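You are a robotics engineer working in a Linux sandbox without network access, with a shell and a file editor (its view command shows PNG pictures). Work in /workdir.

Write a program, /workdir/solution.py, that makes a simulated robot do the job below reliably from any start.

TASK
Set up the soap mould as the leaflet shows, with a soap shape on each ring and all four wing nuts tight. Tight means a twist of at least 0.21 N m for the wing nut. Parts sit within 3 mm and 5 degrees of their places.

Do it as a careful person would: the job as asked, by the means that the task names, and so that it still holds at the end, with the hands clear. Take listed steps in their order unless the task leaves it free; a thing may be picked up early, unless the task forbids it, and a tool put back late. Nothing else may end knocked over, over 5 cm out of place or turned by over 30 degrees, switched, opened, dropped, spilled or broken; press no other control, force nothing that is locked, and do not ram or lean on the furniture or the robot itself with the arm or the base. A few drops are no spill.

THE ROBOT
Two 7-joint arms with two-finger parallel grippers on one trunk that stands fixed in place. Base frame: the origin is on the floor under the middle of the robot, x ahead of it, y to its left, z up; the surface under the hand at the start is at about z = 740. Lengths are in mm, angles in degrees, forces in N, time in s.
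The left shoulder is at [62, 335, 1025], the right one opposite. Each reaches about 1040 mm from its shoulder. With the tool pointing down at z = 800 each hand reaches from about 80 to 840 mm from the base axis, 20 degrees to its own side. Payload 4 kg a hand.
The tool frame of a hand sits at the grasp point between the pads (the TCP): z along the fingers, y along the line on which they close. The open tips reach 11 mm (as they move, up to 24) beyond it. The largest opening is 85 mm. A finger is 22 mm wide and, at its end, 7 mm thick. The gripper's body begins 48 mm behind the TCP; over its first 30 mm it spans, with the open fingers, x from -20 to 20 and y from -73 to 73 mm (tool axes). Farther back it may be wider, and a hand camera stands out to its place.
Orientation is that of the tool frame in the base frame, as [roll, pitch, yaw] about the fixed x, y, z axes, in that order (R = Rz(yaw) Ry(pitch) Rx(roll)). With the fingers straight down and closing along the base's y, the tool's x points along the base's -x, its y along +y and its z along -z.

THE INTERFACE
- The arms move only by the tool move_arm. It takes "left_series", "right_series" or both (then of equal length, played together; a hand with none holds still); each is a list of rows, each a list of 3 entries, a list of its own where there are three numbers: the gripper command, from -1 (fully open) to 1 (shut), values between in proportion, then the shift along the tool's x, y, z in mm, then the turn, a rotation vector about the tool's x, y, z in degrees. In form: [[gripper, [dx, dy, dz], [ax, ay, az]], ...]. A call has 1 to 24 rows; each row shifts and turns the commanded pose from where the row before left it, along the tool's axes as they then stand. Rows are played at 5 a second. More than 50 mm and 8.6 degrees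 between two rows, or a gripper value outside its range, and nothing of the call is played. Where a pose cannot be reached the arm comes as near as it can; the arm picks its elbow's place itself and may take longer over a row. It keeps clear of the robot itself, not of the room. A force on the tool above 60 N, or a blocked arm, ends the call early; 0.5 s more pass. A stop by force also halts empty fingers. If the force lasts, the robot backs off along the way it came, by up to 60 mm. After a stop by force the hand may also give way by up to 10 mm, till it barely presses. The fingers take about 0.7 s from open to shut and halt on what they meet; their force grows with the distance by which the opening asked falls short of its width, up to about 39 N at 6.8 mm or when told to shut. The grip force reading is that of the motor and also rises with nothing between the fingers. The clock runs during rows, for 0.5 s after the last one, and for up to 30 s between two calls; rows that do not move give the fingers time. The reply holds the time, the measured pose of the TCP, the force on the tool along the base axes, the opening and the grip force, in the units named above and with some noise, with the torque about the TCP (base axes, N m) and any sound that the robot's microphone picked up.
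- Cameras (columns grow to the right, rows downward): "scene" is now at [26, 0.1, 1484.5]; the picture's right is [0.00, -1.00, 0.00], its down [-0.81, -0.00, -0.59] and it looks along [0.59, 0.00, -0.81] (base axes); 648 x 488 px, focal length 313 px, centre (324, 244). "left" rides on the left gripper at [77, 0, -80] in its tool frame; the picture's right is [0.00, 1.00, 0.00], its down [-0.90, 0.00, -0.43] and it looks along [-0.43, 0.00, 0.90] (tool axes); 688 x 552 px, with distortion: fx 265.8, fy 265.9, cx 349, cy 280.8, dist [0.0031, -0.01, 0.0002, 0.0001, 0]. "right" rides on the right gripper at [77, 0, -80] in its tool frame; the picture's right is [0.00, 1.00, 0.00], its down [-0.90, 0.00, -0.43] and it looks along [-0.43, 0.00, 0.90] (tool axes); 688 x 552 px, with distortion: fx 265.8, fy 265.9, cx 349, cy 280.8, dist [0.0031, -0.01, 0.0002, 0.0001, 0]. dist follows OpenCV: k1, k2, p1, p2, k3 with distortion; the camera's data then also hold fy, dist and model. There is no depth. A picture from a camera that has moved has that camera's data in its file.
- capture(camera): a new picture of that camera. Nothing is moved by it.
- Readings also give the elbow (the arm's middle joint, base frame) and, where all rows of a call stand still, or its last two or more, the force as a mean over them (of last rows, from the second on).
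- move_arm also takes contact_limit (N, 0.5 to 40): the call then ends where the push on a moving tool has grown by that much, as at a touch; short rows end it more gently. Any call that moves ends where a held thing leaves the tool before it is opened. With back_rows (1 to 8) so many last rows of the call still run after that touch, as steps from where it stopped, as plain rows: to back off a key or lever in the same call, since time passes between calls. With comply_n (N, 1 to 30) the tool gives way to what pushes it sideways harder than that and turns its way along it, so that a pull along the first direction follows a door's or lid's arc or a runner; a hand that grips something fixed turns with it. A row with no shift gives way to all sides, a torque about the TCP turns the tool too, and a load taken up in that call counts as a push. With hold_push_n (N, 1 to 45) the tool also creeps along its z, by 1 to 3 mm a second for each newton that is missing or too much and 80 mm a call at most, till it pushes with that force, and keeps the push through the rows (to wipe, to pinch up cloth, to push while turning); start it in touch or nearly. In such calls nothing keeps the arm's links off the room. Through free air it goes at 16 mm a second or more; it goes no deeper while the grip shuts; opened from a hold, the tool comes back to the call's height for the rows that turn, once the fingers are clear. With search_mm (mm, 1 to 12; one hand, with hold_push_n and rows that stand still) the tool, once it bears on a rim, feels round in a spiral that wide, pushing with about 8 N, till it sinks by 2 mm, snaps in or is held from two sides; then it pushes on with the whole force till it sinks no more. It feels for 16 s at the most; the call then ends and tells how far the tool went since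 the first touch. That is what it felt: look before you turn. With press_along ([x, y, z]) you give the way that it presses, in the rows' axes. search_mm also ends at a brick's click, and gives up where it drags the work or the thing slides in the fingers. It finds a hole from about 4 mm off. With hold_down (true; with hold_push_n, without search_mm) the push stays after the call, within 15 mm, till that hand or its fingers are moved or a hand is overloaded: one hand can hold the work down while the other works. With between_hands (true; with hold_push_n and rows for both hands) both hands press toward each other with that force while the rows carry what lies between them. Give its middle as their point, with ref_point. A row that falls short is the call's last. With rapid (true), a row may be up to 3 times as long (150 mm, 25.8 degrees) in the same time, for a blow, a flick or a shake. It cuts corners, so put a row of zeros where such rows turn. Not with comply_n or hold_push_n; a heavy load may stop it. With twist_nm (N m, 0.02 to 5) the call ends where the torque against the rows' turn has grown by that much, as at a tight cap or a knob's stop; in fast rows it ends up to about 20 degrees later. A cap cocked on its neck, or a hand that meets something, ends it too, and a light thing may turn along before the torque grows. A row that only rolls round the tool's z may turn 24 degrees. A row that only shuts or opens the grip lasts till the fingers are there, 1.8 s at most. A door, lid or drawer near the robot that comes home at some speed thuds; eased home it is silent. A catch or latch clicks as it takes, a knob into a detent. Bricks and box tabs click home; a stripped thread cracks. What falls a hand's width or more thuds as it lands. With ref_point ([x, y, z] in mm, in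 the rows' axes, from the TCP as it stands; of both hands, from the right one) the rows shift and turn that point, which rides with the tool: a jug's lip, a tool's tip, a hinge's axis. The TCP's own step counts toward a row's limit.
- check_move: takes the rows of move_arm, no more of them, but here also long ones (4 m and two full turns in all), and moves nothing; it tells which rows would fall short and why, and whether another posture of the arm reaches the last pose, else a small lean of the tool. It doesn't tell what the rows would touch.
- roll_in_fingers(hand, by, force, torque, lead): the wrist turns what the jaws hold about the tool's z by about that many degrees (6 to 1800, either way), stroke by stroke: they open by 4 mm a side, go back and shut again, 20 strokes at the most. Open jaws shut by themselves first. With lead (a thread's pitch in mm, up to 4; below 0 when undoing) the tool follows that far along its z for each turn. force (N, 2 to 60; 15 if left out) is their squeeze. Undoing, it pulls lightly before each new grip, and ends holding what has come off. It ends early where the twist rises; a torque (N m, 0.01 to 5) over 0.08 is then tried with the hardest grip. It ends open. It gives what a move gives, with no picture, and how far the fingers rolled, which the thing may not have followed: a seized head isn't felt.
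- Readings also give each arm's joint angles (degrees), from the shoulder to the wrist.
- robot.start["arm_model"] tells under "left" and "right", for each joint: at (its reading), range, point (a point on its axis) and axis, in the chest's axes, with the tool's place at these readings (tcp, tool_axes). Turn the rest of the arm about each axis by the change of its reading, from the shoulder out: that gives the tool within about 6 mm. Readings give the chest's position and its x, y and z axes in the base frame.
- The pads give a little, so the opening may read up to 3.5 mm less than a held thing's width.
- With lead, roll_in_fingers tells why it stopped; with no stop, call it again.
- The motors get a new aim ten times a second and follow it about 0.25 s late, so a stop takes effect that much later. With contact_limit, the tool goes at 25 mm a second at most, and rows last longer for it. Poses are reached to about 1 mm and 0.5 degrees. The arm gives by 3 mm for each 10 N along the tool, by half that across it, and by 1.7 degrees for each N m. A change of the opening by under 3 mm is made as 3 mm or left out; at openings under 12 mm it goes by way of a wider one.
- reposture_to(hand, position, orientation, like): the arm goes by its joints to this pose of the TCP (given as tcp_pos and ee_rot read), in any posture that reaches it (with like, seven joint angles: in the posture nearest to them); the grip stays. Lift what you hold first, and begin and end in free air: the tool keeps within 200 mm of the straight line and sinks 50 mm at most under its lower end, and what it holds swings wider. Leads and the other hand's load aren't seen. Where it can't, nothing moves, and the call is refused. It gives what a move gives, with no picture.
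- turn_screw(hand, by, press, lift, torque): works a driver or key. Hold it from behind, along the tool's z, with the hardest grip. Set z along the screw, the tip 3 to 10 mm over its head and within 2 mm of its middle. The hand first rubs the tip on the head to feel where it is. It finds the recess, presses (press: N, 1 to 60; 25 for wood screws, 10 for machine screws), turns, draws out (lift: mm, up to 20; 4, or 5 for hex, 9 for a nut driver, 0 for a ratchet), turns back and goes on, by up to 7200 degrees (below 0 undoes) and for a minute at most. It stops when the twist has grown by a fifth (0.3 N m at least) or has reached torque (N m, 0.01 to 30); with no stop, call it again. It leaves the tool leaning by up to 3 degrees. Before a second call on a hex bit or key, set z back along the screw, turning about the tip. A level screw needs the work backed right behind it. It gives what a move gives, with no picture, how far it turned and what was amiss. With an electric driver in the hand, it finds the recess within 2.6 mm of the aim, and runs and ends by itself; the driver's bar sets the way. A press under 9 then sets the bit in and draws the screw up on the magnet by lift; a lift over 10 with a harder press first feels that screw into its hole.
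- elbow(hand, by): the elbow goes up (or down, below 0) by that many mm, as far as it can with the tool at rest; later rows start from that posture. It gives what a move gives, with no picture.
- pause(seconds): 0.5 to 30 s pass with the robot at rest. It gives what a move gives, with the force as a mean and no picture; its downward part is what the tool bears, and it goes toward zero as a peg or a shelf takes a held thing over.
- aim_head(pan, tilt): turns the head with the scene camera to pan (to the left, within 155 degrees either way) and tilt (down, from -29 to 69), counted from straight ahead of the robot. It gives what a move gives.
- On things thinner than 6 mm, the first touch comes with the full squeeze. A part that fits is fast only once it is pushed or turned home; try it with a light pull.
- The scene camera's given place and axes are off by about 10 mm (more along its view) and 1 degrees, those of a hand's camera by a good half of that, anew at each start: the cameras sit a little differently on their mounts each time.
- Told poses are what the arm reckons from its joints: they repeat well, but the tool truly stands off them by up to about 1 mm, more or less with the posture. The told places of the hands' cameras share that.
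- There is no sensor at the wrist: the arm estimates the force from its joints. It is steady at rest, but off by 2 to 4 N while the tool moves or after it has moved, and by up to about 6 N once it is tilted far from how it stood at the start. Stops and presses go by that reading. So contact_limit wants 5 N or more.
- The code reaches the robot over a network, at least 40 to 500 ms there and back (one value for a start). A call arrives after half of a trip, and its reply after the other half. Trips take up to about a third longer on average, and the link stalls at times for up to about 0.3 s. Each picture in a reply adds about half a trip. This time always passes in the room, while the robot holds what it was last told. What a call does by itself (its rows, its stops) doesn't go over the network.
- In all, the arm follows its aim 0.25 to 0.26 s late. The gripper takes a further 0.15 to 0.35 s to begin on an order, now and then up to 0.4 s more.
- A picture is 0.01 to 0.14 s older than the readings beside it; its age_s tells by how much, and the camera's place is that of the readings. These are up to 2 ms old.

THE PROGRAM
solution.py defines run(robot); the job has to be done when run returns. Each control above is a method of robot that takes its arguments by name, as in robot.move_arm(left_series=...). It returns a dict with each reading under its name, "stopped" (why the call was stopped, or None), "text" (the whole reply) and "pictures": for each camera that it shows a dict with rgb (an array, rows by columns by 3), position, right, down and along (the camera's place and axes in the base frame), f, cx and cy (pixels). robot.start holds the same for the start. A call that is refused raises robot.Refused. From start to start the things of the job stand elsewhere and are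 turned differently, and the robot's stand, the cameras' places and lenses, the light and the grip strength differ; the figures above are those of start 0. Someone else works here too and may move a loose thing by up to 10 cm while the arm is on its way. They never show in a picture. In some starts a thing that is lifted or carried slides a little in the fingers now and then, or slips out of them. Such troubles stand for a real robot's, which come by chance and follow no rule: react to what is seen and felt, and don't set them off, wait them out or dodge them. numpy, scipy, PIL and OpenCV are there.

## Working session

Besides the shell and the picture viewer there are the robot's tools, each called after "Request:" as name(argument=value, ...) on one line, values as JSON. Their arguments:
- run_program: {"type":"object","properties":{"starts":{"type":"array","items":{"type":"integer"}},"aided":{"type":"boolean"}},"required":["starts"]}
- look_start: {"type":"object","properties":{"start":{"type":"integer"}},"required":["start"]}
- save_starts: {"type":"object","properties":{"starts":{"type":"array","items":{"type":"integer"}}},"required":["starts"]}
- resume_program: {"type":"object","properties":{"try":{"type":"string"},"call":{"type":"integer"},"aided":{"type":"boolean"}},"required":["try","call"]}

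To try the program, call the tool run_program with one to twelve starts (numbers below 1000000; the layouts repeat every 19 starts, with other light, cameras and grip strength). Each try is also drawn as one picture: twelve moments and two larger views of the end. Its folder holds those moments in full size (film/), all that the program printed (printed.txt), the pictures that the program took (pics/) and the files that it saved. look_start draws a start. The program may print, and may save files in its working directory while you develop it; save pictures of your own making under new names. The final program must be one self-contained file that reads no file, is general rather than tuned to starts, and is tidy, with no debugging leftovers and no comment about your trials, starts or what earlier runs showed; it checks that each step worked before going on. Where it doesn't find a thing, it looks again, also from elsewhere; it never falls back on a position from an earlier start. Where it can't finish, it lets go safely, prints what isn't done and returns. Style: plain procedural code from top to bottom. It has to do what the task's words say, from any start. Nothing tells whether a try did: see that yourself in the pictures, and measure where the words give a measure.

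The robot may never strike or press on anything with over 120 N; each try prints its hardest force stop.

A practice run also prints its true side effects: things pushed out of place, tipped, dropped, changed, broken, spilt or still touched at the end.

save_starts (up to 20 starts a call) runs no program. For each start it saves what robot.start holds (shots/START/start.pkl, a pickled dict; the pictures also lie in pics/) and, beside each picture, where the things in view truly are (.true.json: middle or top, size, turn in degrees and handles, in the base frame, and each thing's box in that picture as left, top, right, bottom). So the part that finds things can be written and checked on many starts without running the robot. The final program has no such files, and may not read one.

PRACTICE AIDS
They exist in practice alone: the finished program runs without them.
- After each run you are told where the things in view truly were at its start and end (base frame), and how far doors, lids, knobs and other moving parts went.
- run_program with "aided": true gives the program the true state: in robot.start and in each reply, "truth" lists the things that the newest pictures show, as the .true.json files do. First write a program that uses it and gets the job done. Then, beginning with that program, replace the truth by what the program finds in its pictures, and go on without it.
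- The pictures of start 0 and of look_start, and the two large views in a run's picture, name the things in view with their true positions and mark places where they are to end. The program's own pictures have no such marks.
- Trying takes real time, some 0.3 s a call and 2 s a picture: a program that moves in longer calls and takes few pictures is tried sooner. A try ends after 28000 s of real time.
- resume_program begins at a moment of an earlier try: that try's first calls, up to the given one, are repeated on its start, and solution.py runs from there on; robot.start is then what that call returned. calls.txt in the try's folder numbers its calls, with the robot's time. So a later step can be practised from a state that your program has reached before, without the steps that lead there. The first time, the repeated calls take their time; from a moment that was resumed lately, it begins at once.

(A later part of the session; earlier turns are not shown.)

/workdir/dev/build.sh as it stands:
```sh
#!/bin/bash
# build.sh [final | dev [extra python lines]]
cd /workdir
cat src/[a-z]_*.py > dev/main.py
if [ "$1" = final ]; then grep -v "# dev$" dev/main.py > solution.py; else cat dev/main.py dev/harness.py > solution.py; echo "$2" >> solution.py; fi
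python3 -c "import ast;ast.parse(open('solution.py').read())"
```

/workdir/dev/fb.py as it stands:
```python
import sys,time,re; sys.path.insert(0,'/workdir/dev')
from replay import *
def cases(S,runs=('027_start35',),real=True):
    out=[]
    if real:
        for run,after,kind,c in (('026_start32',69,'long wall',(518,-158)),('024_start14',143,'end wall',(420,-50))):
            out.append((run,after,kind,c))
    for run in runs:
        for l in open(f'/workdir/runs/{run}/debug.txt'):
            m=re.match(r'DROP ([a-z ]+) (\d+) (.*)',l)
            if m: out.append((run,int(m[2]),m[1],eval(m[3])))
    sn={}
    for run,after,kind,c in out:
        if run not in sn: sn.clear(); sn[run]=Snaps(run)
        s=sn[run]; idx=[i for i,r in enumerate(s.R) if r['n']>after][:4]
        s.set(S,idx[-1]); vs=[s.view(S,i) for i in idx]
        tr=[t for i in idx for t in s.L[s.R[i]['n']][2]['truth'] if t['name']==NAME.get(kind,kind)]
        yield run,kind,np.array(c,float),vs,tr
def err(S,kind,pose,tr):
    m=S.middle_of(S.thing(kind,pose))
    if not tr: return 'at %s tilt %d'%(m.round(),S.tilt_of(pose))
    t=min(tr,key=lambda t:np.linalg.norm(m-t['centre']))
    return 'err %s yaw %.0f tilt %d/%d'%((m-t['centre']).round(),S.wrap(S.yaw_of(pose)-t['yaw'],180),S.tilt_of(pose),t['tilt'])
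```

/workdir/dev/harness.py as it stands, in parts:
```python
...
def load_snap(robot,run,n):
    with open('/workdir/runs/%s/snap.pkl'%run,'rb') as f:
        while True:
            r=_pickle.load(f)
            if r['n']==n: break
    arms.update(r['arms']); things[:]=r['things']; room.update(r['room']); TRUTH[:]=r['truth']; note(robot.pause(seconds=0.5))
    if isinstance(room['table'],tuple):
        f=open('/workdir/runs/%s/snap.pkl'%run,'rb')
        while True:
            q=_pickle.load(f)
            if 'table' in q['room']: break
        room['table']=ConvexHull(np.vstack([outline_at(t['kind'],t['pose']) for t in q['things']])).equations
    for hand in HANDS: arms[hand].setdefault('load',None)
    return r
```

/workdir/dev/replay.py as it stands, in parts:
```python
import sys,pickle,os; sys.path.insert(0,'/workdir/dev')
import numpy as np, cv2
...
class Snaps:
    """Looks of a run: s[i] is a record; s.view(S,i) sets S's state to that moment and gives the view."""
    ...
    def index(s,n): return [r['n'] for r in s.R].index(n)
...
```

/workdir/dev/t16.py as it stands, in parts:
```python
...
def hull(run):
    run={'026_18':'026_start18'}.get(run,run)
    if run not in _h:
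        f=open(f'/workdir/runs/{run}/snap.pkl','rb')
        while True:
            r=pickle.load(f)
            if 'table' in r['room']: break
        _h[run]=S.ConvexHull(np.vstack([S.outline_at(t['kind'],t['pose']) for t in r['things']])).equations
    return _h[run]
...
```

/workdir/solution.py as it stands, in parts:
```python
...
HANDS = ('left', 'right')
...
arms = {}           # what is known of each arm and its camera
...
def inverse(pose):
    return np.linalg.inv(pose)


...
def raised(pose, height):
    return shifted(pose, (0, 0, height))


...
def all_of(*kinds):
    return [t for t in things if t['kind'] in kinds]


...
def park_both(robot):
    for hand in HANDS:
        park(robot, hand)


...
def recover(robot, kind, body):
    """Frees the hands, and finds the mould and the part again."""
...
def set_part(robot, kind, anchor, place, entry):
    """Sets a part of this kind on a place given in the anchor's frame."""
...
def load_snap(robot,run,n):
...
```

```bash
cd /workdir; sed -i "s/if 'table' in r\['room'\]: break/if len(r['things'])>14: break/" dev/t16.py; sed -i "s/if 'table' in q\['room'\]: break/if len(q['things'])>14: break/; s/if isinstance(room\['table'\],tuple):/if isinstance(room.get('table',()),tuple):/" dev/harness.py; dev/build.sh dev "VERBOSE=True"; OMP_NUM_THREADS=1 timeout 570 python3 dev/t16.py
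```

```text
long wall tilt 0 spots 18 2s direct right score 157 width 20.0 lean 0 tips z 22.1 offset 10 -> [ 510. -164.  758.] tilt 0
end wall tilt 103 spots 60 5s relay right score 51 width 41.6 lean 0 tips z 5.4 offset -44 -> [ 460. -145.  740.] tilt 0 HANDOVER merit 41
wing nut tilt 0 spots 60 1s direct left score 157 width 32.6 lean 0 tips z 20.7 offset 0 -> [589. -18. 816.] tilt 0
heart tilt 90 spots 60 2s relay right score 174 width 30.7 lean 20 tips z 0.7 offset 9 -> [374. -41. 744.] tilt 22
end wall tilt 71 spots 60 5s relay left score 51 width 41.5 lean 12 tips z 0.1 offset 46 -> [415. -40. 740.] tilt 0 HANDOVER merit 29
cross divider tilt 128 spots 60 4s relay right score 200 width 33.2 lean 0 tips z 9.5 offset 1 -> [341. 230. 766.] tilt 129
star tilt 0 spots 60 1s direct right score 153 width 30.9 lean 0 tips z 3.0 offset 0 -> [495.  60. 758.] tilt 0
wing nut tilt 90 spots 60 3s relay left score 174 width 32.4 lean 20 tips z 0.7 offset -5 -> [700.  67. 743.] tilt 22
flower tilt 45 spots 60 3s relay right score 129 width 33.0 lean 48 tips z 18.2 offset -4 -> [685.   5. 740.] tilt 0
clamp bar tilt 0 spots 30 1s direct left score 157 width 32.0 lean 0 tips z 2.5 offset 0 -> [399. 131. 798.] tilt 0
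long wall tilt 111 spots 24 7s relay left score 51 width 44.5 lean 0 tips z 4.4 offset 45 -> [355. 215. 740.] tilt 0 HANDOVER merit 33
end wall tilt 90 spots 40 6s relay left score 40 width 40.0 lean 0 tips z 18.2 offset 45 -> [ 595. -310.  740.] tilt 0 HANDOVER merit 54
long wall tilt 17 spots 14 7s relay left score 194 width 30.7 lean 0 tips z 24.5 offset 70 -> [319.  50. 743.] tilt 17
wing nut tilt 0 spots 60 13s relay left score 153 width 32.0 lean 36 tips z 0.5 offset 2 -> [430.   5. 740.] tilt 2
```

```bash
cd /workdir; grep -n "" runs/024_start14/debug.txt | sed -n '1,400p' | grep -A22 -B12 "# 14[0-3] " | cut -c1-220 | head -70; python3 - <<'EOF'
import sys; sys.path.insert(0,'/workdir/dev')
from replay import *
s=Snaps('024_start14')
for r in s.R:
    if 125<r['n']<165: print(r['n'],r['caller'],r['above'],r['body'] and r['body']['kind'],{h:(r['arms'][h]['grip'],r['arms'][h]['parked']) for h in r['arms']},len(r['things']),r['room'].keys())
print([(t['kind'],t['placed'],t['pose'][:3,3].round()) for t in s.R[s.index(143)]['things']] if 143 in [r['n'] for r in s.R] else '')
EOF
```

```text
169:      placed long wall 0.93 err [-0.3 -0.2  0.2] -0.1 tilt 0.0/0
170:      home? long wall [-0.5  0.7  0.1] [-0.  -0.  -0.1] 0.1
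171:end wall right 135 
172:  # 131 move_arm left {} t 247.4 [329.0, 450.9, 1020.6] [179.9, -2.1, 76.5] w 84.8 F [2.6, -0.6, 0.5] M [-0.06, 0.3, 0.03]  []
173:  # 132 move_arm left {} t 248.5 [330.8, 480.0, 1029.8] [179.9, 0.0, 90.1] w 84.8 F [-0.4, -1.1, -1.0] M [0.19, -0.08, 0.03]  []
174:  # 133 move_arm right {} t 250.9 [365.6, -161.1, 876.6] [-180.0, 0.1, -81.9] w 85.2 F [0.5, -0.4, 0.6] M [-0.23, 0.21, 0.01]  []
175:  # 134 pause right {'seconds': 0.5} t 252.1 [365.6, -161.1, 876.6] [-179.9, 0.2, -81.9] w 85.2 F [1.0, -0.5, 0.6] M [-0.18, 0.25, 0.04]  []
176:      hover end wall 0.94 err [ 0.9 -0.2  0. ] -0.2 tilt 0.0/0
177:  # 136 move_arm right {} t 254.6 [364.2, -160.7, 826.5] [180.0, -0.3, -82.4] w 22.8 F [1.7, -0.6, 1.5] M [0.05, 0.27, 0.12]  []
178:  # 137 pause right {'seconds': 0.5} t 255.7 [364.3, -160.7, 826.6] [180.0, -0.3, -82.4] w 22.8 F [1.7, -0.6, 1.5] M [0.05, 0.28, 0.12]  []
179:      near end wall 0.80 err [0.9 0.1 0. ] -0.2 tilt 0.0/0
180:  # 139 move_arm right {} t 256.9 [364.7, -161.2, 819.8] [-180.0, 0.2, -82.4] w 22.8 F [0.1, 0.2, 0.5] M [-0.06, 0.24, 0.03]  []
181:  # 140 move_arm right {'contact_limit': 8} t 259.4 [365.0, -161.2, 786.4] [-179.9, 0.2, -81.8] w 22.8 F [0.7, 1.1, 0.9] M [-0.35, 0.12, 0.07]  []
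182:  # 141 move_arm right {} t 260.6 [364.9, -161.2, 786.4] [-180.0, -0.3, -81.9] w 12.1 F [1.0, 0.7, 0.2] M [-0.34, 0.17, 0.12]  []
183:      width 12.1 11.4
184:  # 142 move_arm right {} t 261.9 [365.7, -161.1, 806.7] [-180.0, -0.3, -81.8] w 12.1 F [0.3, 0.4, -2.1] M [-0.29, 0.21, -0.05]  []
185:  # 143 move_arm right {} t 266.1 [380.9, -17.0, 890.0] [-179.8, -0.1, 24.0] w 0.0 F [0.4, -0.3, -0.3] M [-0.09, -0.03, 0.02] stopped in row 17 (right hand): the held thing left the tool; the commanded pose is now th
186:Trying again: the hand was stopped in row 17 (right hand): the held thing left the tool; the commanded pose is now the measured one.
187:  # 144 move_arm right {} t 267.4 [381.0, -17.0, 890.1] [-179.8, -0.2, 23.9] w 8.0 F [0.5, -0.6, 0.2] M [-0.02, -0.03, 0.0]  []
188:  # 145 move_arm right {} t 268.8 [381.1, -17.0, 950.4] [-179.8, -0.2, 23.9] w 8.0 F [1.0, 1.0, -2.6] M [-0.43, 0.26, -0.1]  []
189:  # 146 move_arm right {} t 270.5 [381.1, -17.0, 950.1] [-179.8, -0.2, 23.9] w 85.2 F [1.0, 1.0, -2.4] M [-0.42, 0.25, -0.08]  []
190:  # 147 move_arm right {} t 273.3 [329.9, -335.5, 1029.8] [179.8, -0.2, 90.0] w 85.2 F [0.8, 0.9, -0.2] M [-0.24, 0.25, -0.07]  []
191:  # 148 move_arm left {} t 276.2 [461.6, 66.0, 1003.3] [-180.0, -5.2, 90.1] w 84.8 F [0.1, 0.5, -1.0] M [-0.09, 0.27, 0.01]  []
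192:  # 149 pause right {'seconds': 0.5} t 277.4 [330.0, -334.7, 1029.9] [-180.0, 0.0, 89.9] w 85.2 F [1.2, 0.7, 0.0] M [-0.11, 0.34, 0.06]  []
193:  # 151 move_arm left {} t 278.9 [399.9, 66.6, 1004.3] [179.8, -5.0, 90.0] w 84.8 F [0.2, -0.3, -0.1] M [0.17, 0.22, -0.11]  []
194:  # 152 pause right {'seconds': 0.5} t 280.0 [330.0, -334.7, 1029.9] [179.9, 0.0, 89.9] w 85.2 F [1.6, 1.1, 0.5] M [-0.31, 0.37, 0.01]  []
195:  # 154 move_arm left {} t 284.0 [329.5, 479.0, 1030.9] [-179.9, -0.1, 90.2] w 84.8 F [0.4, -0.8, -0.4] M [0.1, 0.05, -0.03]  []
196:  # 155 move_arm right {} t 287.2 [430.8, -57.2, 1003.8] [-179.8, -4.9, 90.1] w 85.2 F [-0.1, 0.9, -1.1] M [-0.29, -0.01, 0.09]  []
197:  # 156 pause right {'seconds': 0.5} t 288.3 [430.8, -57.1, 1003.6] [-179.8, -4.9, 90.1] w 85.2 F [0.0, 1.0, -1.2] M [-0.3, -0.01, 0.09]  []
198:  # 158 move_arm right {} t 290.4 [399.8, -55.6, 1003.3] [179.7, -4.9, 90.1] w 85.2 F [0.3, 0.6, 0.8] M [-0.08, 0.01, 0.14]  []
199:  # 159 pause right {'seconds': 0.5} t 291.6 [399.8, -55.6, 1003.1] [179.8, -4.9, 90.1] w 85.2 F [0.3, 0.7, 0.8] M [-0.1, -0.01, 0.14]  []
200:end wall right 133 
201:  # 161 move_arm right {} t 297.8 [365.0, -161.1, 890.6] [179.9, 0.4, -82.4] w 85.2 F [0.1, 1.1, 0.6] M [-0.33, 0.07, 0.13]  []
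202:  # 162 move_arm right {} t 298.6 [364.6, -161.0, 875.3] [-179.9, -0.3, -81.9] w 85.2 F [0.6, 0.8, 0.6] M [-0.18, 0.1, 0.0]  []
203:  # 163 pause right {'seconds': 0.5} t 299.8 [365.1, -161.1, 875.5] [-180.0, -0.3, -82.0] w 85.2 F [-0.3, 1.6, 0.4] M [-0.35, 0.07, 0.01]  []
204:      hover end wall 0.44 err [-1.4 11.2 -0. ] 0.1 tilt 0.0/0
205:Trying again: the end wall is not where it was.
206:  # 165 move_arm right {} t 305.9 [328.9, -335.4, 1030.8] [179.6, -0.2, 90.0] w 85.2 F [1.2, 1.7, -1.3] M [-0.28, 0.25, 0.01]  []
207:  # 166 reposture_to right {'position': [330.0, -335.0, 1030.0], 'orientation': [180.0, 0.0, 89.99999999999999]} t 308.1 [329.3, -335.2, 1030.7] [179.7, -0.1, 89.9] w 85.2 F [0.1, -0.3, -1.1] M [-0.11, 0.1, 0.11]  []
130 put set_part long wall {'left': (-1.0, False), 'right': (-1.0, False)} 22 dict_keys(['wall'])
135 take set_part end wall {'left': (-1.0, True), 'right': (-1.0, False)} 22 dict_keys(['wall'])
138 take set_part end wall {'left': (-1.0, True), 'right': (0.4494117647058824, False)} 22 dict_keys(['wall'])
150 look_around find_mould_anew None {'left': (-1.0, False), 'right': (-1.0, True)} 22 dict_keys(['wall'])
153 look_around find_mould_anew None {'left': (-1.0, False), 'right': (-1.0, True)} 22 dict_keys(['wall'])
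157 look_around take_stock None {'left': (-1.0, True), 'right': (-1.0, False)} 22 dict_keys(['wall'])
160 look_around take_stock None {'left': (-1.0, True), 'right': (-1.0, False)} 22 dict_keys(['wall'])
164 take set_part end wall {'left': (-1.0, True), 'right': (-1.0, False)} 22 dict_keys(['wall'])
```

```bash
cd /workdir; cat > dev/res1.py <<'EOF'
VERBOSE=True
def _run(robot):
    RUN,N,HAND,JOBS=RES
    r=load_snap(robot,RUN,N); base=all_of('base')[0]
    for h in HANDS: arms[h]['parked']=False
    body=r['body']
    if HAND:
        body['held']=inverse(r['view']['tool'])@raised(body['pose'],40); body['taken_from']=body['pose']
        arms[HAND].update(load=body,grip=1.0)
        recover(robot,body['kind'],body)
    for kind,place,entry in JOBS:
        set_part(robot,kind,base,place,entry)
    park_both(robot)
EOF
dev/build.sh dev "RES=('024_start14',138,'right',[('end wall',frame((97,0,FLOOR),90),40)])"; cat dev/res1.py >> solution.py
```

```text
(no output)
```

Request:
resume_program(try="024_start14", call=143, aided=true)

```text
start 14: the program ran to its end; ended at 772 s after 245 calls; force stops 0; side effects: none; picture: runs/028_start14/film.png
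truly, at the start (base frame, mm): mould base middle [411.0, 106.0, 781.0], turned -86.0 degrees; long divider middle [293.0, -171.0, 768.0], turned -82.0 degrees; long wall middle [214.0, 435.0, 760.0], turned -91.0 degrees; end wall middle [327.0, -167.0, 768.0], turned -82.0 degrees; cross divider middle [230.0, -180.0, 768.0], turned -82.0 degrees; clamp bar middle [360.0, 371.0, 746.0], turned 85.0 degrees; long wall middle [378.0, 596.0, 760.0], turned -23.0 degrees; end wall middle [364.0, -161.0, 768.0], turned -82.0 degrees; cross divider middle [261.0, -176.0, 768.0], turned -82.0 degrees; clamp bar middle [484.0, 369.0, 746.0], turned 89.0 degrees; soap heart middle [544.0, -215.0, 752.0], turned 22.0 degrees; soap star middle [463.0, -295.0, 752.0], turned 25.0 degrees; soap flower middle [633.0, -122.0, 752.0], turned 67.0 degrees; soap flower middle [583.0, 77.0, 752.0], turned -120.0 degrees; soap star middle [541.0, -104.0, 752.0], turned -69.0 degrees; soap heart middle [245.0, 17.0, 752.0], turned 138.0 degrees
truly, at the end (base frame, mm): mould base middle [411.0, 106.0, 781.0], turned -86.0 degrees; long divider middle [293.0, -171.0, 768.0], turned -82.0 degrees; long wall middle [321.0, 100.0, 778.0], turned -86.0 degrees; end wall middle [327.0, -169.0, 768.0], turned -82.0 degrees; cross divider middle [230.0, -180.0, 768.0], turned -82.0 degrees; clamp bar middle [360.0, 371.0, 746.0], turned 85.0 degrees; long wall middle [501.0, 113.0, 778.0], turned 94.0 degrees; end wall middle [405.0, 204.0, 778.0], turned 4.0 degrees; cross divider middle [261.0, -176.0, 768.0], turned -82.0 degrees; clamp bar middle [484.0, 369.0, 746.0], turned 89.0 degrees; soap heart middle [544.0, -215.0, 752.0], turned 22.0 degrees; soap star middle [463.0,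 -295.0, 752.0], turned 25.0 degrees; soap flower middle [633.0, -122.0, 752.0], turned 67.0 degrees; soap flower middle [583.0, 77.0, 752.0], turned -120.0 degrees; soap star middle [541.0, -104.0, 752.0], turned -69.0 degrees; soap heart middle [245.0, 17.0, 752.0], turned 138.0 degrees
end wall right 196 RELAY 
Trying again: the end wall is not where it was.
end wall right 51 RELAY HANDOVER
      SHORT right [519.  21. 998.] [477. -29. 950.] [ 46.4  60.9  16.2  34.7   1.2 117.8 -59.8]
Trying again: the hand was unable to reach its goal.
end wall right 51 RELAY HANDOVER
      SHORT right [520.  21. 999.] [478. -29. 951.] [ 47.6  60.7  21.4  35.2  -2.6 117.4 -57.5]
Trying again: the hand was unable to reach its goal.
end wall right 51 RELAY HANDOVER
```

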